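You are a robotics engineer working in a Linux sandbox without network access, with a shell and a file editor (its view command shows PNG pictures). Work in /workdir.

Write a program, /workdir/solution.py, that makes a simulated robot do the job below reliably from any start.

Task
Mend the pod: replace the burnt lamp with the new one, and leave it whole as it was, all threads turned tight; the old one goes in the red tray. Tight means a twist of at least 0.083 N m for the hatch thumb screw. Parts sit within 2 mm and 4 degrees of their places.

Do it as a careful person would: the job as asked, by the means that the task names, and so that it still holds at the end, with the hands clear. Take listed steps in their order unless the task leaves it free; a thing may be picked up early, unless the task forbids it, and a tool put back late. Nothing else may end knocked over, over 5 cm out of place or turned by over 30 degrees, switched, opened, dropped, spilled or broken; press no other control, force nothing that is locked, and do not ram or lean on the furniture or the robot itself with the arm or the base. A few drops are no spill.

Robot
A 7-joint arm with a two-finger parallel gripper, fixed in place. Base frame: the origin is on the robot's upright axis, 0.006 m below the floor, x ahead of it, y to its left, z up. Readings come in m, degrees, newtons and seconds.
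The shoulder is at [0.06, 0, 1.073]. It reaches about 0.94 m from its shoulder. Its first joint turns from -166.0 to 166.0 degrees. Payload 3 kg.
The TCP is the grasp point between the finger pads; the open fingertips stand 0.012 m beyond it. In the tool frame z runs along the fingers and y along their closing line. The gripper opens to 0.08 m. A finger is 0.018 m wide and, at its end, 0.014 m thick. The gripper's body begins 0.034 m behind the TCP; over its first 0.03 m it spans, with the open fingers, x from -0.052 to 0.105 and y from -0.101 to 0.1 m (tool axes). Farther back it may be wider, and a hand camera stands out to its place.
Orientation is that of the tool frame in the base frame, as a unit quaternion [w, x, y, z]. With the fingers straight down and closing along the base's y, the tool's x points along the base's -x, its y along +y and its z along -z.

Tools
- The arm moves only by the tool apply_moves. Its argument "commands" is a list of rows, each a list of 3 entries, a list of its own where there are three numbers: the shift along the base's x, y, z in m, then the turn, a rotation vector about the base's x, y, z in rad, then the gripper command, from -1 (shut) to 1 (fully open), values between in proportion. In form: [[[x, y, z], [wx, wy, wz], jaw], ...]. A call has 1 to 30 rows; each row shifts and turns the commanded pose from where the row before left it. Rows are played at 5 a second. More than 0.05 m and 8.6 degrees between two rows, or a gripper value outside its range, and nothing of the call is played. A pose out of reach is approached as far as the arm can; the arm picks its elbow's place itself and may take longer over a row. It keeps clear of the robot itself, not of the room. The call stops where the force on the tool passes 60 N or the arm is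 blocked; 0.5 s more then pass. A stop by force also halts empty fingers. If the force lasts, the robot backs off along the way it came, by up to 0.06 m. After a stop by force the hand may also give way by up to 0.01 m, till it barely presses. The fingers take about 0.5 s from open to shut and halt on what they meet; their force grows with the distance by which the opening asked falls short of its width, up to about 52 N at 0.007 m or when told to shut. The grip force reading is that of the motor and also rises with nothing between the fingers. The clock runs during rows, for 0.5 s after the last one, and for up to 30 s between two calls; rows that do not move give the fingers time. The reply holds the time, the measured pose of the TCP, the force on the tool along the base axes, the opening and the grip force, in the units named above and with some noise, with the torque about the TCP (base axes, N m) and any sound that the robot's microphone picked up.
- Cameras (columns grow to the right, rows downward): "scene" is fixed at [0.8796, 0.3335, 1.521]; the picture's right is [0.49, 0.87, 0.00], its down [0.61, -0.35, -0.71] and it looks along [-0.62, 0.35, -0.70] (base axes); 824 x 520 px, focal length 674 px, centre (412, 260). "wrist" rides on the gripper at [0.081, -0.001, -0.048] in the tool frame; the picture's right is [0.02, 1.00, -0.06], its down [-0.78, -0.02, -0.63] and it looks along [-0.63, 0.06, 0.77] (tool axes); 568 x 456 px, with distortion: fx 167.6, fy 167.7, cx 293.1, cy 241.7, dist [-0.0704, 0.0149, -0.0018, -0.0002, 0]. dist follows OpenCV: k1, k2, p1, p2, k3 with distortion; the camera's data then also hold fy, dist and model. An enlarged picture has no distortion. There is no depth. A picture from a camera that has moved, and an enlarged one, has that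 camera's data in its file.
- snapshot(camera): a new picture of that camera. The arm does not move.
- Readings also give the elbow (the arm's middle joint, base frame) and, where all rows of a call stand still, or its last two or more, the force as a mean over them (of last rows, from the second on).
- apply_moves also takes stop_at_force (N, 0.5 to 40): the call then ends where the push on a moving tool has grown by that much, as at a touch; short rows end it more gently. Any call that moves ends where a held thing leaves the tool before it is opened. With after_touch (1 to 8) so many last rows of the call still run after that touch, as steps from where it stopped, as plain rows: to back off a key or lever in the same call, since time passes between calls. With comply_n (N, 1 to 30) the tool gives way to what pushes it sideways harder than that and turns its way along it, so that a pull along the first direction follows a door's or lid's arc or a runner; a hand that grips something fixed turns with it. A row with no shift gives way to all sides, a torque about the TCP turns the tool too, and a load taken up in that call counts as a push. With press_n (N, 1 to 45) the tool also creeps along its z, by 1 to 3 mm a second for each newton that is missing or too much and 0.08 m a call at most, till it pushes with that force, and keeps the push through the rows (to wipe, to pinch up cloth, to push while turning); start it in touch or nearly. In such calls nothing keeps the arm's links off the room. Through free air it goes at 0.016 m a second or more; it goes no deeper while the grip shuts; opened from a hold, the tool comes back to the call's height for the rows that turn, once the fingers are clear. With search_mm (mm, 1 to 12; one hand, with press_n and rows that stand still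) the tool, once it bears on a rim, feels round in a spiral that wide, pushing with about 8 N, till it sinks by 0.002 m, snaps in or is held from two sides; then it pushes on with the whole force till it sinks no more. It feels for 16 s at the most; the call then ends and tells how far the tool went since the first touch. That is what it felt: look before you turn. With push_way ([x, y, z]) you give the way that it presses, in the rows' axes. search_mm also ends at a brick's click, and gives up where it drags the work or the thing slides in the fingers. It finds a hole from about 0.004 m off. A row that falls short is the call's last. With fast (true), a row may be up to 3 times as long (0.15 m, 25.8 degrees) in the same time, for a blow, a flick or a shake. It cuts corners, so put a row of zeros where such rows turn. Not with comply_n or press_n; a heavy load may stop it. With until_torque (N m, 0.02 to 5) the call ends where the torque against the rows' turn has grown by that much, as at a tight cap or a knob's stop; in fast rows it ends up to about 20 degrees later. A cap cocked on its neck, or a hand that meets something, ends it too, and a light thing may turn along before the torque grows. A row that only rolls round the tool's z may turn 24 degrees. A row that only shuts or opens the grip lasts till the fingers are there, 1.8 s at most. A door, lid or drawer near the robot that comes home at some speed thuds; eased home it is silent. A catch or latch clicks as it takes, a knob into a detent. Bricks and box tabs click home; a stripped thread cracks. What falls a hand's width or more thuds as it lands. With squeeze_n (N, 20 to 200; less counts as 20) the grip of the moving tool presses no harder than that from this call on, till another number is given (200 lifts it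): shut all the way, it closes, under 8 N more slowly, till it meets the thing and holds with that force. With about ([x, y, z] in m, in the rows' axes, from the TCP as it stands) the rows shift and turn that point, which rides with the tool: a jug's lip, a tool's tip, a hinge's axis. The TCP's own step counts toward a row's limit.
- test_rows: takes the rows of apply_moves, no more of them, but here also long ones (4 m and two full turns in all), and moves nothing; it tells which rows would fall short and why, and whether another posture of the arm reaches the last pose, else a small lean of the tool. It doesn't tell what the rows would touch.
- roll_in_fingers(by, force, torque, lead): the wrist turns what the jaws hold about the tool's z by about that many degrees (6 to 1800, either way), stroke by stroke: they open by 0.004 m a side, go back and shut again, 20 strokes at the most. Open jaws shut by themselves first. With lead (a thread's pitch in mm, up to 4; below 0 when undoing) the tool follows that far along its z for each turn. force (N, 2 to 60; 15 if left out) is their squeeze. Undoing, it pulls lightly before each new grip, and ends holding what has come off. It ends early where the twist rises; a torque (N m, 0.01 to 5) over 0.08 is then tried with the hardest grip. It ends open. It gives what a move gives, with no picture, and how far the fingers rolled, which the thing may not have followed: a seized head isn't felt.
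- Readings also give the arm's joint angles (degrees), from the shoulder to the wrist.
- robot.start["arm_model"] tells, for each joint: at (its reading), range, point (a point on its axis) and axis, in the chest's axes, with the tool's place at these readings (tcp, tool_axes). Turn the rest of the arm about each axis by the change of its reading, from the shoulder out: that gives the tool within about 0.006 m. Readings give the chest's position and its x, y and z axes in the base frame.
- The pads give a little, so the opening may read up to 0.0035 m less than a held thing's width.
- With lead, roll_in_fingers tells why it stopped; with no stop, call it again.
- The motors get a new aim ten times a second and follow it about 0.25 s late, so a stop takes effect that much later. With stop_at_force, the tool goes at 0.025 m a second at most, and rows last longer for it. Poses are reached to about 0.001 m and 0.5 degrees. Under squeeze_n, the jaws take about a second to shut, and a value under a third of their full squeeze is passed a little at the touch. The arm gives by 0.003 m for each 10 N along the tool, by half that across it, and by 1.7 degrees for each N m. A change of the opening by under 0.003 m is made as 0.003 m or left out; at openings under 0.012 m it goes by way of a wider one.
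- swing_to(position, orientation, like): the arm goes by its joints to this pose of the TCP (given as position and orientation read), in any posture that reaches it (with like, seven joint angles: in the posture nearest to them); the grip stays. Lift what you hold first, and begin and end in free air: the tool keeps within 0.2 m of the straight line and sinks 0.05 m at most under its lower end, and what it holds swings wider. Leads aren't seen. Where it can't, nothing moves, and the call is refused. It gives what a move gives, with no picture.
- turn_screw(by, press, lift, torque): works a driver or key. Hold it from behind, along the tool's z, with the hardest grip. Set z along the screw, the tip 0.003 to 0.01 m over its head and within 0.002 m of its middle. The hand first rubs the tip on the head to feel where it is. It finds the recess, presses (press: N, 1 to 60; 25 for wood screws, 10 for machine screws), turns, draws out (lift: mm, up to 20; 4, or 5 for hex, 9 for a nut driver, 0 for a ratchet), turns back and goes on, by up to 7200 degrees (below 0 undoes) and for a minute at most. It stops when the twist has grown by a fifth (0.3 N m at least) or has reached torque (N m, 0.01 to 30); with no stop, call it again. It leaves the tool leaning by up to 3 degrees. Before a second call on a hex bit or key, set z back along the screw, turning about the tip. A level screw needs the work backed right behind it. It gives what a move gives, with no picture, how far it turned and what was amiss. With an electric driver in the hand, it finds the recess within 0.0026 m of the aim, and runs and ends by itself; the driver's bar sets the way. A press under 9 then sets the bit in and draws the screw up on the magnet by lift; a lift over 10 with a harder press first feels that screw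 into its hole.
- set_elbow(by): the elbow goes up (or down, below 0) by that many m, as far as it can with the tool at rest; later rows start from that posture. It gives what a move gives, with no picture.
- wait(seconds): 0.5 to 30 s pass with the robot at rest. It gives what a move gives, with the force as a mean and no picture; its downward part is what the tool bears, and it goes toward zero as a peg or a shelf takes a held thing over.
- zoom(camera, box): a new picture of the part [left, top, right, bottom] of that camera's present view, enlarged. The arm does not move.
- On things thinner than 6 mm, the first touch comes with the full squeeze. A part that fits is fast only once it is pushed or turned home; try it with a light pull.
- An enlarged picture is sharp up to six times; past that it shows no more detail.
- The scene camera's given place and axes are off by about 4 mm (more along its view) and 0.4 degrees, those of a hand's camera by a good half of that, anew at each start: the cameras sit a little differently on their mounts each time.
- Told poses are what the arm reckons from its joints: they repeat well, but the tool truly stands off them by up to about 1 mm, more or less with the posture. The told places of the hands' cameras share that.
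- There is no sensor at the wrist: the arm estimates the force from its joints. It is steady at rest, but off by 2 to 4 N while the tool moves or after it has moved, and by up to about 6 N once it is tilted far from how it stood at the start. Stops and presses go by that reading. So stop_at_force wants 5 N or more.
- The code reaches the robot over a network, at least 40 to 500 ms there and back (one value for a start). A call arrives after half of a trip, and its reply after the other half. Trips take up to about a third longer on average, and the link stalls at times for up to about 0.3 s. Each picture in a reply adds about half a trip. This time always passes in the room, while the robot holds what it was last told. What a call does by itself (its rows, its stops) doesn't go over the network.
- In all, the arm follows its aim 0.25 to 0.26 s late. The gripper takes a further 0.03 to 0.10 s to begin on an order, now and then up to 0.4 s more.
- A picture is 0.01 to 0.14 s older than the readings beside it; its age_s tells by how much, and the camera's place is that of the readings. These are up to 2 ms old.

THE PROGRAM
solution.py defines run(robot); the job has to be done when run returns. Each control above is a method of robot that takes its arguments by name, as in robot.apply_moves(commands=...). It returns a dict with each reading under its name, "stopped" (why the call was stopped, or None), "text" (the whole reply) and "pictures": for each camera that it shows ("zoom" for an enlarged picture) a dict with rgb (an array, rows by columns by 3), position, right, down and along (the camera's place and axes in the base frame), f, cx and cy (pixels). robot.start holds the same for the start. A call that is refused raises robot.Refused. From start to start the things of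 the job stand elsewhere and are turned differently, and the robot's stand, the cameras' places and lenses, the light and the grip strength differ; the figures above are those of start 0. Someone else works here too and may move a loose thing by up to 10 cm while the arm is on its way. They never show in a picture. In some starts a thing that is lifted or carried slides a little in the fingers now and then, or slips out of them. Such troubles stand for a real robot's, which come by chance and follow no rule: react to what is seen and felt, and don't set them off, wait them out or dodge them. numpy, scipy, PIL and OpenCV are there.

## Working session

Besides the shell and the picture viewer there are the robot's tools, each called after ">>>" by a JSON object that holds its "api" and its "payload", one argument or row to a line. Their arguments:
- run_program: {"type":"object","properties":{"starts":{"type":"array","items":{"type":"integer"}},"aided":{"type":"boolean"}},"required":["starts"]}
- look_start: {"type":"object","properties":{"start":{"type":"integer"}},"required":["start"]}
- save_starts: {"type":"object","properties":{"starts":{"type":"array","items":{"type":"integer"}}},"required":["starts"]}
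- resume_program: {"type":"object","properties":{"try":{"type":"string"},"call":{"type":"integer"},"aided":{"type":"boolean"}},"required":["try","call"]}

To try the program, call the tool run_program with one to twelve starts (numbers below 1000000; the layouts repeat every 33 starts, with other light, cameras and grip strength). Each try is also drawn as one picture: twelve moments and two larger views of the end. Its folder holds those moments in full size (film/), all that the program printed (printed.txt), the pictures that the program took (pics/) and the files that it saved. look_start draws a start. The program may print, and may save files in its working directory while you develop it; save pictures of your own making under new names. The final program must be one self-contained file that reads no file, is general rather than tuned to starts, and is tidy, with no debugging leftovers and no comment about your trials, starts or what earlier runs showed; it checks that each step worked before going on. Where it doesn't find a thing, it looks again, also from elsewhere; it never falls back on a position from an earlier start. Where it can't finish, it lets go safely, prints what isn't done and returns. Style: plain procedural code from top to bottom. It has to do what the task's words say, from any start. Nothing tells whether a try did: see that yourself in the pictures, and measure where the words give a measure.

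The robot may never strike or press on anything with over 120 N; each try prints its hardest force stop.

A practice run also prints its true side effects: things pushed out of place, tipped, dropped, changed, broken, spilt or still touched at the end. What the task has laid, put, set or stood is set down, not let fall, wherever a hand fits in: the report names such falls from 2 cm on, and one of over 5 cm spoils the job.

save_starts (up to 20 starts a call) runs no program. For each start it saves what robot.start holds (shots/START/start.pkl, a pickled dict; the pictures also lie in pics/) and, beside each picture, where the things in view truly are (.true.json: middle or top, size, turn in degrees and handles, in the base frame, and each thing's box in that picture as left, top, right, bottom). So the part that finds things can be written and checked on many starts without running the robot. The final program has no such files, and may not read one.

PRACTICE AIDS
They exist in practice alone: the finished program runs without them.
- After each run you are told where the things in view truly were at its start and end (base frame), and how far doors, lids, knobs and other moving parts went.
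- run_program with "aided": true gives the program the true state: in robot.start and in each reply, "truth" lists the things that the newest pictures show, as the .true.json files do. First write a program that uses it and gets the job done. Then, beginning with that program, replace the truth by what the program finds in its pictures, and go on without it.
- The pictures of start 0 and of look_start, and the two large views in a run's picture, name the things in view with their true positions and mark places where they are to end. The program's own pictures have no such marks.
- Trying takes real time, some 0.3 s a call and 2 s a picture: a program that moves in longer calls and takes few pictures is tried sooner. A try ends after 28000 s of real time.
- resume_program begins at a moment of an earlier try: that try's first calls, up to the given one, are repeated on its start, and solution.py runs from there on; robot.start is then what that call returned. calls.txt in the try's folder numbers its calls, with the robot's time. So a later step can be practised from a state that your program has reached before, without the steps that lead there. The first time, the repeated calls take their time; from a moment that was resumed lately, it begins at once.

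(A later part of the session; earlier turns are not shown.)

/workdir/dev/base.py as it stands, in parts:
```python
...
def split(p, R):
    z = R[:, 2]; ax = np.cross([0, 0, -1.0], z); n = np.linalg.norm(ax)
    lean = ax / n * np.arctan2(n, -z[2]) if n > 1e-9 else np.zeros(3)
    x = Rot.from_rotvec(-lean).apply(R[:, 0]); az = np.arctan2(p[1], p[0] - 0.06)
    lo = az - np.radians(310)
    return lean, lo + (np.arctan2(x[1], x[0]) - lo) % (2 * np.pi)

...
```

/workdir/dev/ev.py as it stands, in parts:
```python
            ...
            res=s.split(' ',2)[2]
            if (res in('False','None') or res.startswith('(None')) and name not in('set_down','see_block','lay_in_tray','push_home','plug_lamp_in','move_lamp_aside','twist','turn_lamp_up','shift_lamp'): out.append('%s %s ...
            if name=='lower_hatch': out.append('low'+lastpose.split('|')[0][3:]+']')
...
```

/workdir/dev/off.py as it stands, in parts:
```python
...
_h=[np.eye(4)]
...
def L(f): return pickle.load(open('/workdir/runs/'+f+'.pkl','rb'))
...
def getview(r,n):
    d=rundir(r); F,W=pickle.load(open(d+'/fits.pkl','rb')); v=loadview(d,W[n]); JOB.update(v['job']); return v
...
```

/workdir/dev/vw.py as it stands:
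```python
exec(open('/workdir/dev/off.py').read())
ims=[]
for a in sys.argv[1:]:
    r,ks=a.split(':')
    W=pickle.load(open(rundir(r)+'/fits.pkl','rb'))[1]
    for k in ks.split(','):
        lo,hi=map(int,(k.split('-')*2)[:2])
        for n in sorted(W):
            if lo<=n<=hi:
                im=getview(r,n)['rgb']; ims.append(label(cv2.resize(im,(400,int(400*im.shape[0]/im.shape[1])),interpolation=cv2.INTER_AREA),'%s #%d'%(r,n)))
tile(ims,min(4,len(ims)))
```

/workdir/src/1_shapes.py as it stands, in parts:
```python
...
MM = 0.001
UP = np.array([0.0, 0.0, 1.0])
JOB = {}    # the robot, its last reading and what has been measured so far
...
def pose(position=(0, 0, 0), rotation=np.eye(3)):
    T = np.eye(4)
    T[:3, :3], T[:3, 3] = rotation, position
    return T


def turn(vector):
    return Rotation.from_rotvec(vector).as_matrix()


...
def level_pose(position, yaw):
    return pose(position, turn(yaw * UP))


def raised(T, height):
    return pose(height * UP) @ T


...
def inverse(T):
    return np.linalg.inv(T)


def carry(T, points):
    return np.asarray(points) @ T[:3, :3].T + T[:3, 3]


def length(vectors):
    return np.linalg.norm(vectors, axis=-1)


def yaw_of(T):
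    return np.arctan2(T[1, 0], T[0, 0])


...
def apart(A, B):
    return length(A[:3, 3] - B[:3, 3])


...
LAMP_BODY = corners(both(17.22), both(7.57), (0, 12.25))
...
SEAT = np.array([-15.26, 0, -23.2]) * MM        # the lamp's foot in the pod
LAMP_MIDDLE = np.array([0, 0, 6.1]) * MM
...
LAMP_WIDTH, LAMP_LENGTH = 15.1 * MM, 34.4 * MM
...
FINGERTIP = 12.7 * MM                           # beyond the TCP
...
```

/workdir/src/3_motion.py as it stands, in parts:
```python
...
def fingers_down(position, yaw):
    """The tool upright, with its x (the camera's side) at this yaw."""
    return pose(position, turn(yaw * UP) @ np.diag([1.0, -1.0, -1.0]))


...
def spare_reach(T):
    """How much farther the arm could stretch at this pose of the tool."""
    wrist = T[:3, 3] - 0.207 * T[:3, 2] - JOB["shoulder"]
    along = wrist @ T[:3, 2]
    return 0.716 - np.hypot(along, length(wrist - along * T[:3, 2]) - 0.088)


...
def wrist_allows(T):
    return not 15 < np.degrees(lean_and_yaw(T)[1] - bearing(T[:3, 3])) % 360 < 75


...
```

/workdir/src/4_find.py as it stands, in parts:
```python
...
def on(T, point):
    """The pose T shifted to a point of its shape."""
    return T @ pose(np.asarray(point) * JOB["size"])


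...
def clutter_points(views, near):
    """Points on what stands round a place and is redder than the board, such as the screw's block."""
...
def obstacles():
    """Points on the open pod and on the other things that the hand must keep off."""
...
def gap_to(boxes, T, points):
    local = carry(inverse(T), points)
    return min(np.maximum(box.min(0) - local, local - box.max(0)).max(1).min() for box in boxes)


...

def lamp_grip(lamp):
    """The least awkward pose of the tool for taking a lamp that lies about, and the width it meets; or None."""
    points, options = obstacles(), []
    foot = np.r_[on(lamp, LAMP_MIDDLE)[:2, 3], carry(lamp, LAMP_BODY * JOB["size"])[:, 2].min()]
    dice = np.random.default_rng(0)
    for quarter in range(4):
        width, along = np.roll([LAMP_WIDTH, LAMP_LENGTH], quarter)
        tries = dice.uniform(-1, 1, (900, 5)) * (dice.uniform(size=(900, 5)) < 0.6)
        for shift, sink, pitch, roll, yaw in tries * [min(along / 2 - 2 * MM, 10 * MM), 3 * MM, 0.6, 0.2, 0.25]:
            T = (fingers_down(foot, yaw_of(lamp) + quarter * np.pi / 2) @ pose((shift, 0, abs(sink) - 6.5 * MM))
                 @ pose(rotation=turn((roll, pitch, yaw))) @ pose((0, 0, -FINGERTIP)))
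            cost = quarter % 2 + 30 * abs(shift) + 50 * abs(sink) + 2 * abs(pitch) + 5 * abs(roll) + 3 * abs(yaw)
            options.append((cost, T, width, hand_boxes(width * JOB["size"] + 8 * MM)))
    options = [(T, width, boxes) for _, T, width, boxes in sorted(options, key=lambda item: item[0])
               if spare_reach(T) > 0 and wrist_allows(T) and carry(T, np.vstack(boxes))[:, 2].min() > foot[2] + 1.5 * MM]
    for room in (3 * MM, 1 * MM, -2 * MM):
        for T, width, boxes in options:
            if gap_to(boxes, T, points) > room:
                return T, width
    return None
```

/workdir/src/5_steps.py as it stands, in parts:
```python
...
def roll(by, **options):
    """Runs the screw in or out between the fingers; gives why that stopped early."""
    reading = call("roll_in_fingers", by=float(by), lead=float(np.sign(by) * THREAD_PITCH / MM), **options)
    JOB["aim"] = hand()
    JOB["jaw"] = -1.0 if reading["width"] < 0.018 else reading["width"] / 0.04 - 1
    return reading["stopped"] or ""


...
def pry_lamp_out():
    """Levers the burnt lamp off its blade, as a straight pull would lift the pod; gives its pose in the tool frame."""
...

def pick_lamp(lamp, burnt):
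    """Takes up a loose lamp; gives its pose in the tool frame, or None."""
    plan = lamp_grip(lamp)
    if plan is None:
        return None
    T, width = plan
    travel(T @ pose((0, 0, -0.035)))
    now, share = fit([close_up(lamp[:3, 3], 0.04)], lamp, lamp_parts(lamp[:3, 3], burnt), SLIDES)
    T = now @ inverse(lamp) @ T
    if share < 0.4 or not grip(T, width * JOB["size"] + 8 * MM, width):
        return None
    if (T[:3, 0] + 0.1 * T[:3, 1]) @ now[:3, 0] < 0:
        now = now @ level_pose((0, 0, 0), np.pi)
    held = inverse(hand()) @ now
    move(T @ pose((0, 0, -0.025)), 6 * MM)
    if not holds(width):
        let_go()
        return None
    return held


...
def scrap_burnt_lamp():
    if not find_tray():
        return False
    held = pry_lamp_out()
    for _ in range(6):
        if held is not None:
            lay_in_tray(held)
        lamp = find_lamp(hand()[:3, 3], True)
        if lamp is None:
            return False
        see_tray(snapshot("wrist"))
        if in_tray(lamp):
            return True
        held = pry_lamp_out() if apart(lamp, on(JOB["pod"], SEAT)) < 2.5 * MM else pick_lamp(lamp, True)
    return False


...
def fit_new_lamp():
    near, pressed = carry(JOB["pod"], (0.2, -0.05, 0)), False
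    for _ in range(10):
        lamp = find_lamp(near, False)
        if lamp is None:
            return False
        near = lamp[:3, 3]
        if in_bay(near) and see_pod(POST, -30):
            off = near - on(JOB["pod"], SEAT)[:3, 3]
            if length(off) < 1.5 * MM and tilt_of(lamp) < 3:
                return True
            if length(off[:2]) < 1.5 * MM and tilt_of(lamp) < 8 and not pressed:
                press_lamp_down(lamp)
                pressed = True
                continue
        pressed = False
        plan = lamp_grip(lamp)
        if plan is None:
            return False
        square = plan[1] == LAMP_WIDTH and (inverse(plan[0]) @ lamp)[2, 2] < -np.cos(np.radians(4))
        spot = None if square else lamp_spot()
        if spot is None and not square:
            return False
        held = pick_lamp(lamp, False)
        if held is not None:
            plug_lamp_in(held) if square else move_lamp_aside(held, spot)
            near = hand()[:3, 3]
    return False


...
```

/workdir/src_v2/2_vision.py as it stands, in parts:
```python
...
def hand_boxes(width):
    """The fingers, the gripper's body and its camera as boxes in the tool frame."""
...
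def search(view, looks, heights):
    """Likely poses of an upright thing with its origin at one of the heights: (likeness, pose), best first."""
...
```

>>> {"api": "run_program", "payload": {
  "starts": [2,11,12,14,16,17,18,19,20,21,22,23],
  "aided": true
}}

```text
start 2: the program ran to its end; ended at 784 s after 309 calls; force stops 0; side effects: none; picture: runs/024_start2/film.png
truly, at the start (base frame, m): pod hatch middle [0.696, 0.447, 0.818], turned -60.0 degrees; new lamp middle [0.795, 0.221, 0.757], turned 138.0 degrees; hatch thumb screw middle [0.715, 0.415, 0.825], turned 154.0 degrees; red tray top [0.529, 0.618, 0.754], turned -13.0 degrees
truly, at the end (base frame, m): pod hatch middle [0.696, 0.448, 0.818], turned -60.0 degrees; hatch thumb screw middle [0.714, 0.415, 0.824], turned -46.0 degrees; burnt lamp middle [0.529, 0.618, 0.761], turned -70.0 degrees; red tray top [0.53, 0.618, 0.754], turned -13.0 degrees; engine pod middle [0.693, 0.451, 0.787], turned -60.0 degrees; engine pod board middle [0.679, 0.451, 0.753], turned -41.0 degrees; red tray middle [0.53, 0.618, 0.758], turned -13.0 degrees; engine pod leaflet middle [0.961, 0.645, 0.874], turned -26.0 degrees
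The pod is mended.
calls 309 sim 784 cpu 16

start 11: the program ran to its end; ended at 747 s after 294 calls; force stops 0; side effects: none; picture: runs/024_start11/film.png
truly, at the start (base frame, m): pod hatch middle [0.38, 0.537, 0.825], turned -37.0 degrees; new lamp middle [0.556, 0.313, 0.762], turned 97.0 degrees; hatch thumb screw middle [0.411, 0.514, 0.832], turned -159.0 degrees; red tray top [0.237, 0.726, 0.76], turned -154.0 degrees; engine pod middle [0.377, 0.539, 0.794], turned -37.0 degrees; engine pod board middle [0.362, 0.511, 0.758], turned -46.0 degrees; red tray middle [0.237, 0.726, 0.764], turned -154.0 degrees
truly, at the end (base frame, m): pod hatch middle [0.38, 0.537, 0.825], turned -37.0 degrees; hatch thumb screw middle [0.411, 0.514, 0.831], turned -60.0 degrees; burnt lamp middle [0.237, 0.727, 0.767], turned -110.0 degrees; red tray top [0.238, 0.728, 0.76], turned -154.0 degrees; engine pod middle [0.377, 0.54, 0.794], turned -37.0 degrees; engine pod board middle [0.363, 0.513, 0.758], turned -46.0 degrees; engine pod leaflet middle [0.622, 0.717, 0.88], turned -40.0 degrees; red tray middle [0.238, 0.728, 0.764], turned -154.0 degrees
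The pod is mended.
calls 294 sim 747 cpu 17

start 12: the program ran to its end; ended at 868 s after 333 calls; force stops 0; side effects: none; picture: runs/024_start12/film.png
truly, at the start (base frame, m): pod hatch middle [0.631, 0.42, 0.81], turned -42.0 degrees; new lamp middle [0.716, 0.242, 0.749], turned -162.0 degrees; hatch thumb screw middle [0.659, 0.395, 0.817], turned -120.0 degrees; red tray top [0.458, 0.585, 0.746], turned 50.0 degrees
truly, at the end (base frame, m): pod hatch middle [0.629, 0.417, 0.81], turned -44.0 degrees; hatch thumb screw middle [0.656, 0.39, 0.816], turned 101.0 degrees; burnt lamp middle [0.459, 0.585, 0.753], turned -80.0 degrees; red tray top [0.458, 0.586, 0.746], turned 50.0 degrees; engine pod middle [0.625, 0.419, 0.779], turned -44.0 degrees; engine pod board middle [0.63, 0.403, 0.745], turned -39.0 degrees; engine pod leaflet middle [0.84, 0.62, 0.866], turned -23.0 degrees; red tray middle [0.458, 0.586, 0.75], turned 50.0 degrees
The pod is mended.
calls 333 sim 868 cpu 19

start 14: the program ran to its end; ended at 784 s after 294 calls; force stops 0; side effects: none; picture: runs/024_start14/film.png
truly, at the start (base frame, m): pod hatch middle [0.325, 0.753, 0.823], turned -10.0 degrees; new lamp middle [0.51, 0.614, 0.752], turned 1.0 degrees; hatch thumb screw middle [0.362, 0.746, 0.829], turned -10.0 degrees; red tray top [0.042, 0.782, 0.759], turned 93.0 degrees; red tray middle [0.042, 0.782, 0.763], turned 93.0 degrees
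truly, at the end (base frame, m): pod hatch middle [0.331, 0.752, 0.823], turned -16.0 degrees; hatch thumb screw middle [0.367, 0.742, 0.829], turned 173.0 degrees; burnt lamp middle [0.045, 0.787, 0.765], turned -10.0 degrees; red tray top [0.044, 0.787, 0.759], turned 94.0 degrees; engine pod middle [0.326, 0.753, 0.792], turned -16.0 degrees; engine pod board middle [0.307, 0.76, 0.758], turned 4.0 degrees; engine pod leaflet middle [0.377, 1.04, 0.878], turned 5.0 degrees; red tray middle [0.044, 0.787, 0.763], turned 94.0 degrees
The pod is mended.
calls 294 sim 783 cpu 15

start 16: the program ran to its end; ended at 869 s after 322 calls; force stops 0; side effects: none; picture: runs/024_start16/film.png
truly, at the start (base frame, m): pod hatch middle [0.675, 0.397, 0.816], turned -67.0 degrees; new lamp middle [0.77, 0.187, 0.756], turned 85.0 degrees; hatch thumb screw middle [0.689, 0.362, 0.823], turned 39.0 degrees; red tray top [0.559, 0.595, 0.754], turned -137.0 degrees
truly, at the end (base frame, m): pod hatch middle [0.677, 0.397, 0.816], turned -67.0 degrees; hatch thumb screw middle [0.691, 0.363, 0.822], turned 18.0 degrees; burnt lamp middle [0.561, 0.597, 0.76], turned -90.0 degrees; red tray top [0.561, 0.596, 0.754], turned -137.0 degrees; engine pod middle [0.675, 0.401, 0.786], turned -67.0 degrees; engine pod board middle [0.689, 0.398, 0.752], turned -47.0 degrees; engine pod leaflet middle [0.861, 0.603, 0.873], turned -49.0 degrees; red tray middle [0.561, 0.596, 0.758], turned -137.0 degrees
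The pod is mended.
calls 322 sim 869 cpu 17

start 17: the program ran to its end; ended at 717 s after 286 calls; force stops 0; side effects: none; picture: runs/024_start17/film.png
truly, at the start (base frame, m): pod hatch middle [0.303, 0.725, 0.813], turned -9.0 degrees; new lamp middle [0.579, 0.602, 0.753], turned -63.0 degrees; hatch thumb screw middle [0.341, 0.719, 0.82], turned -9.0 degrees; red tray top [0.08, 0.734, 0.75], turned -121.0 degrees; engine pod middle [0.299, 0.726, 0.783], turned -9.0 degrees; engine pod board middle [0.3, 0.692, 0.749], turned -3.0 degrees
truly, at the end (base frame, m): pod hatch middle [0.303, 0.724, 0.813], turned -10.0 degrees; hatch thumb screw middle [0.34, 0.717, 0.82], turned 28.0 degrees; burnt lamp middle [0.081, 0.736, 0.757], turned -40.0 degrees; red tray top [0.08, 0.736, 0.75], turned -121.0 degrees; engine pod middle [0.298, 0.725, 0.783], turned -10.0 degrees; engine pod board middle [0.301, 0.693, 0.749], turned -3.0 degrees; engine pod leaflet middle [0.4, 0.953, 0.87], turned -1.0 degrees; red tray middle [0.08, 0.736, 0.755], turned -121.0 degrees
The pod is mended.
calls 286 sim 717 cpu 16

start 18: the program ran to its end; ended at 429 s after 161 calls; force stops 0; side effects: none; picture: runs/024_start18/film.png
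truly, at the start (base frame, m): pod hatch middle [0.297, 0.733, 0.808], turned -8.0 degrees; new lamp middle [0.508, 0.676, 0.746], turned 169.0 degrees; hatch thumb screw middle [0.335, 0.727, 0.816], turned -126.0 degrees; red tray top [0.044, 0.741, 0.744], turned -103.0 degrees
truly, at the end (base frame, m): pod hatch middle [0.28, 0.65, 0.759], turned -8.0 degrees; new lamp middle [0.434, 0.701, 0.746], turned 168.0 degrees; hatch thumb screw middle [0.318, 0.644, 0.765], turned -22.0 degrees; burnt lamp middle [0.044, 0.742, 0.75], turned -30.0 degrees; red tray top [0.045, 0.741, 0.744], turned -103.0 degrees; engine pod middle [0.292, 0.733, 0.777], turned -9.0 degrees; engine pod board middle [0.274, 0.708, 0.742], turned 4.0 degrees; engine pod leaflet middle [0.246, 1.01, 0.863], turned -15.0 degrees; red tray middle [0.045, 0.741, 0.748], turned -103.0 degrees
Not done: fit the new lamp; put the hatch back; tighten the thumb screw
calls 161 sim 429 cpu 18

start 19: the program ran to its end; ended at 829 s after 300 calls; force stops 0; side effects: none; picture: runs/024_start19/film.png
truly, at the start (base frame, m): pod hatch middle [0.706, 0.421, 0.811], turned -27.0 degrees; new lamp middle [0.794, 0.224, 0.749], turned -22.0 degrees; hatch thumb screw middle [0.74, 0.404, 0.818], turned 125.0 degrees; red tray top [0.545, 0.606, 0.747], turned 116.0 degrees; engine pod middle [0.702, 0.423, 0.78], turned -27.0 degrees
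truly, at the end (base frame, m): pod hatch middle [0.705, 0.42, 0.811], turned -30.0 degrees; hatch thumb screw middle [0.739, 0.401, 0.818], turned 44.0 degrees; burnt lamp middle [0.547, 0.607, 0.753], turned -30.0 degrees; engine pod middle [0.701, 0.422, 0.78], turned -30.0 degrees; engine pod board middle [0.694, 0.428, 0.745], turned -43.0 degrees; red tray middle [0.547, 0.607, 0.75], turned 116.0 degrees; engine pod leaflet middle [0.843, 0.729, 0.867], turned -40.0 degrees
The pod is mended.
calls 300 sim 829 cpu 16

start 20: the program ran to its end; ended at 731 s after 294 calls; force stops 0; side effects: none; picture: runs/024_start20/film.png
truly, at the start (base frame, m): pod hatch middle [0.23, 0.671, 0.814], turned -18.0 degrees; new lamp middle [0.491, 0.635, 0.753], turned 146.0 degrees; hatch thumb screw middle [0.266, 0.659, 0.821], turned 99.0 degrees; red tray top [0.023, 0.73, 0.751], turned -59.0 degrees
truly, at the end (base frame, m): pod hatch middle [0.232, 0.673, 0.814], turned -18.0 degrees; hatch thumb screw middle [0.268, 0.661, 0.82], turned 112.0 degrees; burnt lamp middle [0.024, 0.73, 0.757], turned 30.0 degrees; engine pod middle [0.227, 0.674, 0.784], turned -18.0 degrees; engine pod board middle [0.257, 0.655, 0.749], turned -5.0 degrees; red tray middle [0.025, 0.731, 0.755], turned -59.0 degrees; engine pod leaflet middle [0.206, 0.96, 0.87], turned 8.0 degrees
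The pod is mended.
calls 294 sim 731 cpu 15

start 21: the program ran to its end; ended at 932 s after 333 calls; force stops 0; side effects: none; picture: runs/024_start21/film.png
truly, at the start (base frame, m): pod hatch middle [0.258, 0.699, 0.807], turned 10.0 degrees; new lamp middle [0.49, 0.686, 0.749], turned -151.0 degrees; hatch thumb screw middle [0.294, 0.705, 0.813], turned 10.0 degrees; red tray top [-0.011, 0.761, 0.747], turned 108.0 degrees
truly, at the end (base frame, m): pod hatch middle [0.26, 0.697, 0.807], turned 8.0 degrees; hatch thumb screw middle [0.295, 0.701, 0.813], turned 80.0 degrees; burnt lamp middle [-0.011, 0.76, 0.753], turned 10.0 degrees; red tray top [-0.01, 0.762, 0.747], turned 108.0 degrees; engine pod middle [0.256, 0.696, 0.778], turned 8.0 degrees; engine pod board middle [0.245, 0.691, 0.746], turned -3.0 degrees; engine pod leaflet middle [0.162, 1.017, 0.866], turned 0.0 degrees; red tray middle [-0.01, 0.762, 0.751], turned 108.0 degrees
The pod is mended.
calls 333 sim 932 cpu 18

start 22: the program ran to its end; ended at 834 s after 308 calls; force stops 0; side effects: none; picture: runs/024_start22/film.png
truly, at the start (base frame, m): pod hatch middle [0.212, 0.732, 0.821], turned -7.0 degrees; new lamp middle [0.417, 0.566, 0.752], turned -146.0 degrees; hatch thumb screw middle [0.249, 0.727, 0.828], turned 73.0 degrees; red tray top [0.001, 0.739, 0.759], turned -29.0 degrees; red tray middle [0.001, 0.739, 0.764], turned -29.0 degrees
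truly, at the end (base frame, m): pod hatch middle [0.214, 0.73, 0.821], turned -7.0 degrees; hatch thumb screw middle [0.251, 0.726, 0.827], turned 67.0 degrees; burnt lamp middle [0.001, 0.738, 0.766], turned -40.0 degrees; red tray top [0.002, 0.739, 0.759], turned -29.0 degrees; engine pod middle [0.21, 0.731, 0.791], turned -7.0 degrees; engine pod board middle [0.212, 0.7, 0.758], turned 0.0 degrees; engine pod leaflet middle [0.242, 0.989, 0.878], turned -1.0 degrees; red tray middle [0.002, 0.739, 0.764], turned -29.0 degrees
The pod is mended.
calls 308 sim 834 cpu 16

start 23: the program ran to its end; ended at 668 s after 284 calls; force stops 0; side effects: none; picture: runs/024_start23/film.png
truly, at the start (base frame, m): pod hatch middle [0.267, 0.744, 0.807], turned 5.0 degrees; new lamp middle [0.497, 0.661, 0.746], turned -52.0 degrees; hatch thumb screw middle [0.305, 0.747, 0.813], turned -159.0 degrees; red tray top [0.047, 0.776, 0.744], turned -81.0 degrees
truly, at the end (base frame, m): pod hatch middle [0.268, 0.744, 0.807], turned 5.0 degrees; hatch thumb screw middle [0.305, 0.747, 0.813], turned 23.0 degrees; burnt lamp middle [0.046, 0.775, 0.75], turned 20.0 degrees; engine pod middle [0.263, 0.743, 0.776], turned 5.0 degrees; engine pod board middle [0.291, 0.727, 0.742], turned 2.0 degrees; engine pod leaflet middle [0.184, 1.016, 0.863], turned 11.0 degrees; red tray middle [0.047, 0.777, 0.748], turned -81.0 degrees
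The pod is mended.
calls 284 sim 668 cpu 15
```

```bash
cd /workdir; python dev/ev.py '024*'; python dev/tw.py '024*'; dev/lg 024_start18 '> fit_new_lamp' NEVER 'fit[0-9]+ measure' | head -60; grep -h "< nose_shift" runs/024*/log.txt | awk '{printf "%s ",$3}'
```

```text
024_start2 twF pop snap low[-8.6 -0.1 14.3] h5.9 h3.7 h1.1 h0.3 twT h0.2 #309 stand_clear=None |  | The pod is mended. / calls 309 sim 784 cpu 16
024_start11 twF pop #146 pick_lamp=None snap low[-8.4 -0.5 14.2] h4.4 h1.6 h0.0 twT h0.2 #294 stand_clear=None | pick_lamp2 find_lamp4 | The pod is mended. / calls 294 sim 747 cpu 17
024_start12 twF pop snap low[-7.4 0.7 14.3] h4.9 h2.9 h0.3 h0.1 twT h-0.1 #333 stand_clear=None | pick_lamp2 find_lamp4 | The pod is mended. / calls 333 sim 868 cpu 19
024_start14 twF pop snap low[-6.6 0.5 14.4] h4.7 h2.6 h0.1 twT h0.1 #294 stand_clear=None |  | The pod is mended. / calls 294 sim 783 cpu 15
024_start16 twT twF pop snap low[-7.9 0.3 14.5] h4.8 h2.5 h0.2 h0.2 twT h0.2 #322 stand_clear=None |  | The pod is mended. / calls 322 sim 869 cpu 17
024_start17 twF pop snap low[-6.6 -0.3 13.4] h4.4 h2.1 h-0.2 twT h0.2 #286 stand_clear=None |  | The pod is mended. / calls 286 sim 717 cpu 16
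024_start18 twF pop #153 pick_lamp=None #159 lamp_grip=None #159 fit_new_lamp=False #161 stand_clear=None | lift_hatch1 | Not done: fit the new lamp; put the hatch back; tighten the thumb screw / calls 161 sim 429 cpu 18
024_start19 twF pop snap low[-8.4 -0.4 14.2] h5.2 h2.7 h0.6 h0.2 twT h0.1 #300 stand_clear=None |  | The pod is mended. / calls 300 sim 829 cpu 16
024_start20 twF pop snap low[-7.6 0.4 14.7] h4.6 h2.1 h-0.0 twT h0.0 #294 stand_clear=None |  | The pod is mended. / calls 294 sim 731 cpu 15
024_start21 twF pop snap low[-7.3 0.5 13.0] h5.4 h3.3 h0.8 h0.2 twT h-0.0 #333 stand_clear=None | pick_lamp2 find_lamp4 | The pod is mended. / calls 333 sim 932 cpu 18
024_start22 twF pop #166 touch(grip) snap low[-8.0 -0.5 13.7] h5.3 h2.8 h0.4 h0.3 twT h0.3 #308 stand_clear=None |  | The pod is mended. / calls 308 sim 834 cpu 16
024_start23 twF pop snap low[-7.3 0.5 14.2] h4.4 h1.9 h0.1 twT h0.2 #284 stand_clear=None |  | The pod is mended. / calls 284 sim 668 cpu 15
024_start2 undo stops 0 | R0 12 15* 21* 25 27* 29 | R29
024_start11 undo stops 0 | R0 4* 13 22 23* 25 26* | R26
024_start12 undo stops 0 | R0 15 22* 24* 27* 27* 29*(p-2) | R29(p-2)
024_start14 undo stops 0 | R0 10 12* 17 18 21 23* | R22
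024_start16 undo stops 2 | R0 7* 11 11* 13 15 16 | R18
024_start17 undo stops 0 | R0 14 25 32 36 37* 38* | R38
024_start18 undo stops 0 
024_start19 undo stops 0 | R0 12* 15* 19* 20* 21* 27* | R27
024_start20 undo stops 0 | R0 14* 26 32* 32* 32* 33* | R33
024_start21 undo stops 0 | R0 13* 25* 26* 27* 28* 29* | R28
024_start22 undo stops 0 | R0 13* 17* 19* 26* 26* 27* | R21
024_start23 undo stops 0 | R0 8* 12* 15* 17* 18* 21 | R21
 > fit_new_lamp #144
 > find_lamp #144
 #145 appl[29] t388 pod[206.9 -32.6 129.5|-94.7 0.1 -0.1] F [-0.8 0.7 -0.8] T [-0.15 -0.14 -0.05] w26.2 
 #147 appl[8] t391 pod[192.0 -21.2 48.9|-64.8 -0.0 0.2] F [1.3 -0.7 0.1] T [0.08 0.11 0.12] w26.2 
 #149 appl[19] t396 pod[193.1 -44.4 49.0|45.0 -0.0 0.1] F [0.2 1.0 -1.0] T [0.01 0.18 -0.06] w26.2 
 > measure_lamp #150
 < measure_lamp ([507.4 676.8 739.9|169.4] 0.8883)
 < find_lamp [507.4 676.8 739.9|169.4]
 < lamp_grip ([507.3 675.8 759.1|-10.6 0.0 4.9] 0.0151)
 > lamp_spot #150
 > free_spot #150
 #151 appl[22] t402 pod[0.7 20.0 189.2|-79.2 0.0 -0.2] F [1.6 -0.5 -0.3] T [0.02 0.18 0.13] w26.2 
 < free_spot [152.6 647.4 739.8|-98.7]
 < lamp_spot [152.6 647.4 739.8|-98.7]
 > pick_lamp #152
 < lamp_grip ([507.3 675.8 759.1|-10.6 0.0 4.9] 0.0151)
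 #153 appl[18] t408 pod[215.1 -26.3 -22.2|-1.9 -0.1 5.0] F [0.1 0.5 -0.5] T [-0.06 0.04 -0.02] w26.2 
 TRUE new lamp [0.434 0.701 0.746] 168.0 0 [0.74 0.752]
 TRUE white tray [0.763 1.028 0.743] -51.0 0 [0.73 0.757]
 fit75 pick_lamp 0.00 [507.4 676.8 739.9|169.4] d [-0.0 0.0 0.0|-0.0] 
 < pick_lamp None
 > find_lamp #154
 #155 appl[22] t413 pod[210.0 -32.9 128.3|-94.9 -0.0 -0.2] F [1.1 1.2 0.6] T [-0.08 0.11 -0.07] w26.2 
 #157 appl[10] t416 pod[117.6 7.1 48.6|-59.5 -0.2 -0.1] F [-1.0 1.0 -0.2] T [-0.03 -0.07 0.0] w26.2 
 #159 appl[19] t421 pod[117.1 -30.9 48.0|50.6 0.0 -0.1] F [0.3 1.1 -0.7] T [-0.11 0.09 -0.12] w26.2 
 > measure_lamp #160
 < measure_lamp ([434.1 701.6 739.9|168.4] 0.8700)
 < find_lamp [434.1 701.6 739.9|168.4]
 < lamp_grip None
 < fit_new_lamp False
 > stand_clear #160
 #161 appl[6] t429 pod[116.8 -30.7 148.1|50.6 0.0 -0.1] F [0.7 0.1 -0.9] T [0.06 0.2 -0.02] w26.2 
 < stand_clear None
0.0006 0.0006 0.0014 0.0003 0.0007 0.0007 0.0007 0.0005 0.0007 0.0004 0.0005 0.0006 0.0005 0.0004 0.0003 0.0005 0.0004 0.0003 0.0008 0.0003 0.0005 0.0005 0.0006 
```

```bash
cd /workdir && python dev/vw.py 024_start18:146,150,154,156,158,160
```

```text
(no output)
```

View /workdir/pics/c.png

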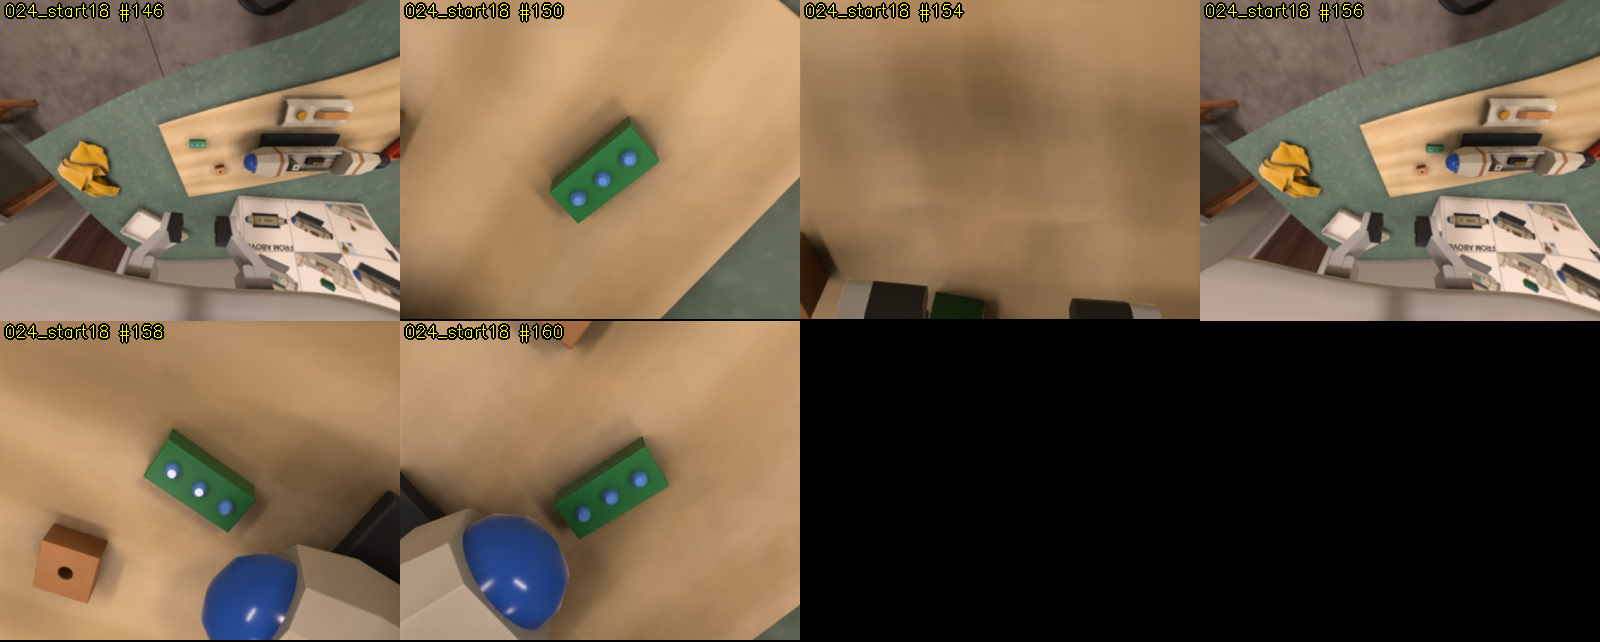

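```bash
cd /workdir && for r in 022_start1 023_start8 024_start11 024_start18; do echo $r; grep -h "TRUE new lamp\|TRUE engine pod \[" runs/$r/log.txt | head -40 | awk '/new lamp/&&n++<3{print} /engine/&&!e++{print}'; done; cat > dev/t40.py <<'E'
exec(open('/workdir/dev/off.py').read())
import re
out=[]
for d in sorted(glob.glob('runs/02[234]_*')):
    t=open(d+'/log.txt').read()
    p=re.search(r'TRUE pod hatch (\[.*?\]) (\S+)',t); l=re.search(r'TRUE new lamp (\[.*?\]) (\S+)',t)
    P=level_pose(eval(p.group(1)),np.radians(float(p.group(2))))
    out.append((carry(inverse(P),eval(l.group(1)))[:2]*1000).round().astype(int).tolist())
print(sorted(out))
E
python dev/t40.py
```

```text
022_start1
       TRUE new lamp [0.372, 0.694, 0.755] 135.0 0 [0.749, 0.762]
           TRUE engine pod [0.22, 0.687, 0.787] -12.0 0 [0.749, 0.824]
           TRUE new lamp [0.371, 0.694, 0.755] 135.0 0 [0.749, 0.762]
             TRUE new lamp [0.373, 0.694, 0.755] 130.0 0 [0.749, 0.762]
023_start8
       TRUE new lamp [0.427, 0.523, 0.742] -1.0 0 [0.736, 0.748]
       TRUE engine pod [0.268, 0.67, 0.779] 9.0 0 [0.744, 0.815]
           TRUE new lamp [0.476, 0.504, 0.742] -1.0 0 [0.736, 0.748]
           TRUE new lamp [0.476, 0.503, 0.766] -1.0 0 [0.76, 0.772]
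024_start11
       TRUE new lamp [0.556, 0.313, 0.762] 97.0 0 [0.756, 0.769]
       TRUE engine pod [0.377, 0.539, 0.794] -37.0 0 [0.756, 0.831]
         TRUE new lamp [0.555, 0.313, 0.762] 97.0 0 [0.756, 0.769]
           TRUE new lamp [0.49, 0.274, 0.762] 90.0 0 [0.756, 0.769]
024_start18
       TRUE new lamp [0.508, 0.676, 0.746] 169.0 0 [0.74, 0.752]
           TRUE engine pod [0.293, 0.733, 0.777] -8.0 0 [0.74, 0.815]
           TRUE new lamp [0.508, 0.677, 0.746] 169.0 0 [0.74, 0.752]
           TRUE new lamp [0.434, 0.701, 0.746] 168.0 0 [0.74, 0.752]
[[126, -179], [130, -169], [143, 39], [145, -127], [157, -78], [168, -136], [179, -167], [182, -75], [182, -75], [200, -61], [206, -105], [216, 67], [217, -27], [222, -103], [222, -90], [223, -16], [224, -140], [226, -115], [226, -53], [230, 5], [234, -149], [245, -27], [245, -27], [259, 46], [270, -39], [275, -73], [275, -73], [292, -78]]
```

```bash
cd /workdir && nproc && cat > dev/t41.py <<'E'
exec(open('/workdir/dev/off.py').read())
import re, multiprocessing as mp
def case(a):
    d,k=a
    rng=np.random.default_rng(k+int(d.split('start')[-1])*100)
    JOB.update(pickle.load(open(glob.glob(d+'/job_*fit_new_lamp.pkl')[0],'rb'))); JOB['wrist middle']=-45.
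    _h[0]=JOB['aim']; JOB['clutter']=np.zeros((0,3))
    t=open(d+'/log.txt').read(); l=re.search(r'TRUE new lamp (\[.*?\]) (\S+)',t)
    p=np.array(eval(l.group(1))); p[2]-=0.0061
    for _ in range(100):
        a=rng.uniform(0,2*np.pi); L=level_pose(p+rng.uniform(.04,.1)*np.array([np.cos(a),np.sin(a),0]),rng.uniform(0,np.pi))
        q=carry(inverse(JOB['pod'])@L,LAMP_BODY*1.1)/MM; h=carry(inverse(JOB['hatch'])@L,LAMP_BODY*1.1)/MM
        if not ((abs(q[:,0])<83)&(abs(q[:,1])<41)).any() and not ((abs(h[:,0])<58)&(abs(h[:,1])<25)).any(): break
    c=carry(inverse(JOB['pod']),L[:3,3])/MM
    r=lamp_grip(L)
    g=None if r is None else gap_to(hand_boxes(r[1]*JOB['size']+8*MM),r[0],obstacles())/MM
    return d[5:],c[:2].round(),round(np.degrees(yaw_of(L)-yaw_of(JOB['pod']))%180),g,round(spare_reach(fingers_down(L[:3,3]+.019*UP,0))/MM)
ds=[d for d in sorted(glob.glob('runs/02[234]_*')) if glob.glob(d+'/job_*fit_new_lamp.pkl')]
with mp.Pool(4) as P: R=P.map(case,[(d,k) for d in ds for k in range(12)])
print(len(R),sum(r[3] is None for r in R),sum(r[3] is not None and r[3]<1 for r in R))
for r in R:
    if r[3] is None or r[3]<1: print(r)
E
export OMP_NUM_THREADS=1; time python dev/t41.py
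```

```text
2
324 17 5
('022_start0', array([144.,  28.]), 63, np.float64(-0.6338911844006312), -5)
('022_start1', array([114., -23.]), 103, np.float64(-0.44485680604259764), 102)
('022_start15', array([280.,   9.]), 137, None, -83)
('022_start15', array([230.,  56.]), 123, None, -106)
('022_start15', array([339.,   2.]), 96, None, -104)
('022_start15', array([327.,  10.]), 12, None, -105)
('022_start15', array([278.,  61.]), 161, None, -129)
('022_start15', array([224.,  29.]), 65, np.float64(-1.1701673580299665), -79)
('022_start15', array([224.,  30.]), 1, None, -80)
('023_start5', array([ 70., -63.]), 117, None, 83)
('023_start6', array([114.,  10.]), 168, None, 89)
('024_start14', array([128., -30.]), 16, np.float64(-0.4262675843421243), 5)
('024_start17', array([357., -25.]), 105, None, -77)
('024_start18', array([138.,  10.]), 25, None, -16)
('024_start18', array([169.,  30.]), 17, None, -45)
('024_start18', array([219.,  40.]), 169, None, -73)
('024_start18', array([154.,   7.]), 71, None, -19)
('024_start18', array([170.,  56.]), 138, None, -69)
('024_start21', array([284., -14.]), 166, None, -76)
('024_start21', array([146., -12.]), 86, np.float64(-1.2993326499770168), 8)
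('024_start23', array([185., -10.]), 53, None, -50)
('024_start23', array([255., -37.]), 16, None, -68)
real	1m48.689s
user	3m25.468s
sys	0m0.321s
```

```bash
cd /workdir && cat > dev/t42.py <<'E'
exec(open('/workdir/dev/off.py').read())
v=getview('024_start18',160); _h[0]=JOB['aim']; JOB['reading']={'joint angles':[0]*6+[-140],'width':.026}
L=level_pose(np.array([434.1,701.6,739.9])*MM,np.radians(168.4))
JOB['clutter']=clutter_points([getview('024_start18',158),getview('024_start18',160)],L[:3,3])
print(carry(inverse(JOB['pod']),L[:3,3])/MM, len(JOB['clutter']), carry(inverse(JOB['pod']),JOB['clutter']).min(0)/MM,carry(inverse(JOB['pod']),JOB['clutter']).max(0)/MM)
pts=obstacles()
for q in range(4):
  for pitch in (-.8,-.7,-.6,-.45,-.3,0,.3,.45,.6):
    w,along=np.roll([LAMP_WIDTH,LAMP_LENGTH],q); best=[]
    for shift in (-10,0,10) if q%2==0 else (-5,0,5):
      T=fingers_down(L[:3,3],yaw_of(L)+q*np.pi/2)@pose((shift*MM,0,-6.5*MM))@pose(rotation=turn((0,pitch,0)))@pose((0,0,-FINGERTIP))
      b=hand_boxes(w*JOB['size']+8*MM)
      best.append('%5.0f %5.0f'%(gap_to(b,T,pts)/MM,spare_reach(T)/MM))
    print(q,pitch,wrist_allows(T),'floor %.1f'%((carry(T,np.vstack(b))[:,2].min()-L[2,3])/MM),best)
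E
python dev/t42.py
```

```text
[140.0396  -8.7772 -75.1179] 39 [154.2186  34.3945 -69.2604] [163.3372  43.9766 -60.2604]
0 -0.8 True floor -37.7 ['  -30    16', '  -30    17', '  -30    18']
0 -0.7 True floor -26.8 ['  -30    17', '  -30    18', '  -30    19']
0 -0.6 True floor -15.6 ['  -28    17', '  -30    19', '  -29    20']
0 -0.45 True floor 1.5 ['  -24    16', '  -25    17', '  -26    19']
0 -0.3 True floor 3.7 ['  -24    12', '  -24    14', '  -24    16']
0 0 True floor 6.5 ['  -23    -2', '  -23     1', '  -23     4']
0 0.3 True floor 3.7 ['   -3   -24', '   -6   -20', '   -9   -17']
0 0.45 True floor 2.4 ['    6   -37', '    2   -33', '   -2   -30']
0 0.6 True floor 1.1 ['    8   -52', '    7   -48', '    5   -44']
1 -0.8 True floor -37.7 ['   -5    88', '   -3    92', '   -7    97']
1 -0.7 True floor -26.8 ['   -9    85', '   -6    89', '   -3    94']
1 -0.6 True floor -15.6 ['  -11    79', '   -8    84', '   -5    88']
1 -0.45 True floor 1.5 ['  -15    66', '  -13    71', '  -10    75']
1 -0.3 True floor 3.7 ['  -19    47', '  -16    52', '  -15    57']
1 0 True floor 6.5 ['  -20    -4', '  -20     1', '  -20     6']
1 0.3 True floor 3.7 ['  -19   -67', '  -20   -63', '  -22   -58']
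1 0.45 True floor 2.4 ['  -16  -101', '  -18   -97', '  -21   -92']
1 0.6 True floor 1.1 ['  -13  -136', '  -15  -131', '  -18  -126']
2 -0.8 True floor -37.7 ['    7   -64', '    6   -68', '    8   -73']
2 -0.7 True floor -26.8 ['    7   -54', '    7   -58', '    8   -62']
2 -0.6 True floor -15.6 ['    7   -44', '    7   -48', '    8   -52']
2 -0.45 True floor 1.5 ['    3   -30', '    7   -33', '    8   -37']
2 -0.3 True floor 3.7 ['   -4   -17', '   -1   -20', '    4   -24']
2 0 True floor 6.5 ['  -15     4', '  -14     1', '  -12    -2']
2 0.3 True floor 3.7 ['  -21    16', '  -20    14', '  -20    12']
2 0.45 True floor 2.4 ['  -26    19', '  -25    17', '  -22    16']
2 0.6 True floor 1.1 ['  -29    20', '  -30    19', '  -28    17']
3 -0.8 False floor -37.7 ['  -14  -171', '  -11  -176', '   -7  -180']
3 -0.7 False floor -26.8 ['  -16  -149', '  -12  -153', '   -9  -158']
3 -0.6 False floor -15.6 ['  -18  -126', '  -15  -131', '  -13  -136']
3 -0.45 False floor 1.5 ['  -21   -92', '  -18   -97', '  -16  -101']
3 -0.3 False floor 3.7 ['  -22   -58', '  -20   -63', '  -19   -67']
3 0 False floor 6.5 ['  -20     6', '  -20     1', '  -20    -4']
3 0.3 False floor 3.7 ['  -15    57', '  -16    52', '  -19    47']
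3 0.45 False floor 2.4 ['  -10    75', '  -13    71', '  -15    66']
3 0.6 False floor 1.1 ['   -5    88', '   -8    84', '  -11    79']
```

```bash
cd /workdir && python - <<'E'
F='src/4_find.py'
s=open(F).read()
a=s.index("def lamp_grip(")
s=s[:a]+'''def lamp_grip(lamp):
    """The least awkward pose of the tool for taking a lamp that lies about, and the width it meets; or None."""
    points, options = obstacles(), []
    points = points[length(points - lamp[:3, 3]) < 0.22]
    foot = np.r_[on(lamp, LAMP_MIDDLE)[:2, 3], carry(lamp, LAMP_BODY * JOB["size"])[:, 2].min()]
    dice = np.random.default_rng(0)
    for quarter in range(4):
        width, along = np.roll([LAMP_WIDTH, LAMP_LENGTH], quarter)
        boxes = hand_boxes(width * JOB["size"] + 8 * MM)
        tries = dice.uniform(-1, 1, (2500, 5)) * (dice.uniform(size=(2500, 5)) < [0.7, 0.3, 0.7, 0.6, 0.5])
        for shift, sink, pitch, roll, yaw in tries * [min(along / 2 - 2 * MM, 12 * MM), 3 * MM, 0.8, 0.3, 0.25]:
            T = (fingers_down(foot, yaw_of(lamp) + quarter * np.pi / 2) @ pose((shift, 0, abs(sink) - 6.5 * MM))
                 @ pose(rotation=turn((roll, 0, yaw)) @ turn((0, pitch, 0))) @ pose((0, 0, -FINGERTIP)))
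            lift = max(0.0, foot[2] + 1.5 * MM - carry(T, np.vstack(boxes))[:, 2].min())
            cost = quarter % 2 + np.abs([shift, sink, lift, pitch, roll, yaw]) @ [30, 50, 150, 2, 5, 3]
            if lift < 2 * MM + 6 * MM * abs(pitch) and spare_reach(T) > 0:
                options.append((cost, raised(T, lift), width, boxes))
    best, least = None, np.inf
    for cost, T, width, boxes in sorted(options, key=lambda item: item[0]):
        if cost < least and wrist_allows(T):
            gap = gap_to(boxes, T, points)
            cost += max(0.0, 3 - gap / MM)
            if gap > -2 * MM and cost < least:
                best, least = (T, width), cost
    return best
'''
open(F,'w').write(s)
E
cat >> dev/t42.py <<'E'
t=time.time(); r=lamp_grip(L); print(fmt(inverse(L)@r[0]),r[1],gap_to(hand_boxes(r[1]*JOB['size']+8*MM),r[0],obstacles())/MM,time.time()-t)
E
python dev/t42.py | tail -1; export OMP_NUM_THREADS=1; time python dev/t41.py
```

```text
[-4.1 1.6 20.0|-177.4 18.7 8.1] 0.0151 3.597433429723483 2.5536015033721924multiprocessing.pool.RemoteTraceback: 
"""
Traceback (most recent call last):
  File "/workdir/dev/t41.py", line 15, in case
    r=lamp_grip(L)
  File "/workdir/src/4_find.py", line 354, in lamp_grip
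    gap = gap_to(boxes, T, points)
  File "/workdir/src/4_find.py", line 307, in gap_to
    return min(np.maximum(box.min(0) - local, local - box.max(0)).max(1).min() for box in boxes)
  File "/workdir/src/4_find.py", line 307, in <genexpr>
    return min(np.maximum(box.min(0) - local, local - box.max(0)).max(1).min() for box in boxes)
               ~~~~~~~~~~~~~~~~~~~~~~~~~~~~~~~~~~~~~~~~~~~~~~~~~~~~~~~~~~~~~^^
ValueError: zero-size array to reduction operation minimum which has no identity
"""

The above exception was the direct cause of the following exception:

Traceback (most recent call last):
  File "/workdir/dev/t41.py", line 19, in <module>
    with mp.Pool(4) as P: R=P.map(case,[(d,k) for d in ds for k in range(12)])
                            ~~~~~^^^^^^^^^^^^^^^^^^^^^^^^^^^^^^^^^^^^^^^^^^^^^
ValueError: zero-size array to reduction operation minimum which has no identity

real	1m41.423s
user	3m16.229s
sys	0m0.254s
```

```bash
cd /workdir && python - <<'E'
def sub(f,a,b):
    s=open(f).read(); assert s.count(a)==1,(f,a,s.count(a)); open(f,'w').write(s.replace(a,b))
M='src/3_motion.py'; F='src/4_find.py'; S='src/5_steps.py'; H='src/1_shapes.py'
sub(F,"    points = points[length(points - lamp[:3, 3]) < 0.22]\n","")
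sub(F,'''        boxes = hand_boxes(width * JOB["size"] + 8 * MM)
''','''        boxes = np.array(hand_boxes(width * JOB["size"] + 8 * MM))
''')
sub(F,"carry(T, np.vstack(boxes))[:, 2].min())","carry(T, boxes)[..., 2].min())")
sub(S,'''def pick_lamp(lamp, burnt):
    """Takes up a loose lamp; gives its pose in the tool frame, or None."""
    plan = lamp_grip(lamp)
''','''def pick_lamp(lamp, plan, burnt):
    """Takes up a loose lamp; gives its pose in the tool frame, or None."""
''')
sub(S,'''        held = pry_lamp_out() if apart(lamp, on(JOB["pod"], SEAT)) < 2.5 * MM else pick_lamp(lamp, True)
''','''        seated = apart(lamp, on(JOB["pod"], SEAT)) < 2.5 * MM
        held = pry_lamp_out() if seated else pick_lamp(lamp, lamp_grip(lamp), True)
''')
sub(S,"pick_lamp(lamp, False)","pick_lamp(lamp, plan, False)")
sub('dev/ev.py',"'shift_lamp'","'shift_lamp','stand_clear','press_lamp_down'")
E
python dev/build.py; export OMP_NUM_THREADS=1; sed -i 's/Pool(4)/Pool(2)/' dev/t41.py; (time python dev/t41.py) > /tmp/t41.txt 2>&1 &
```

```text
(no output)
```

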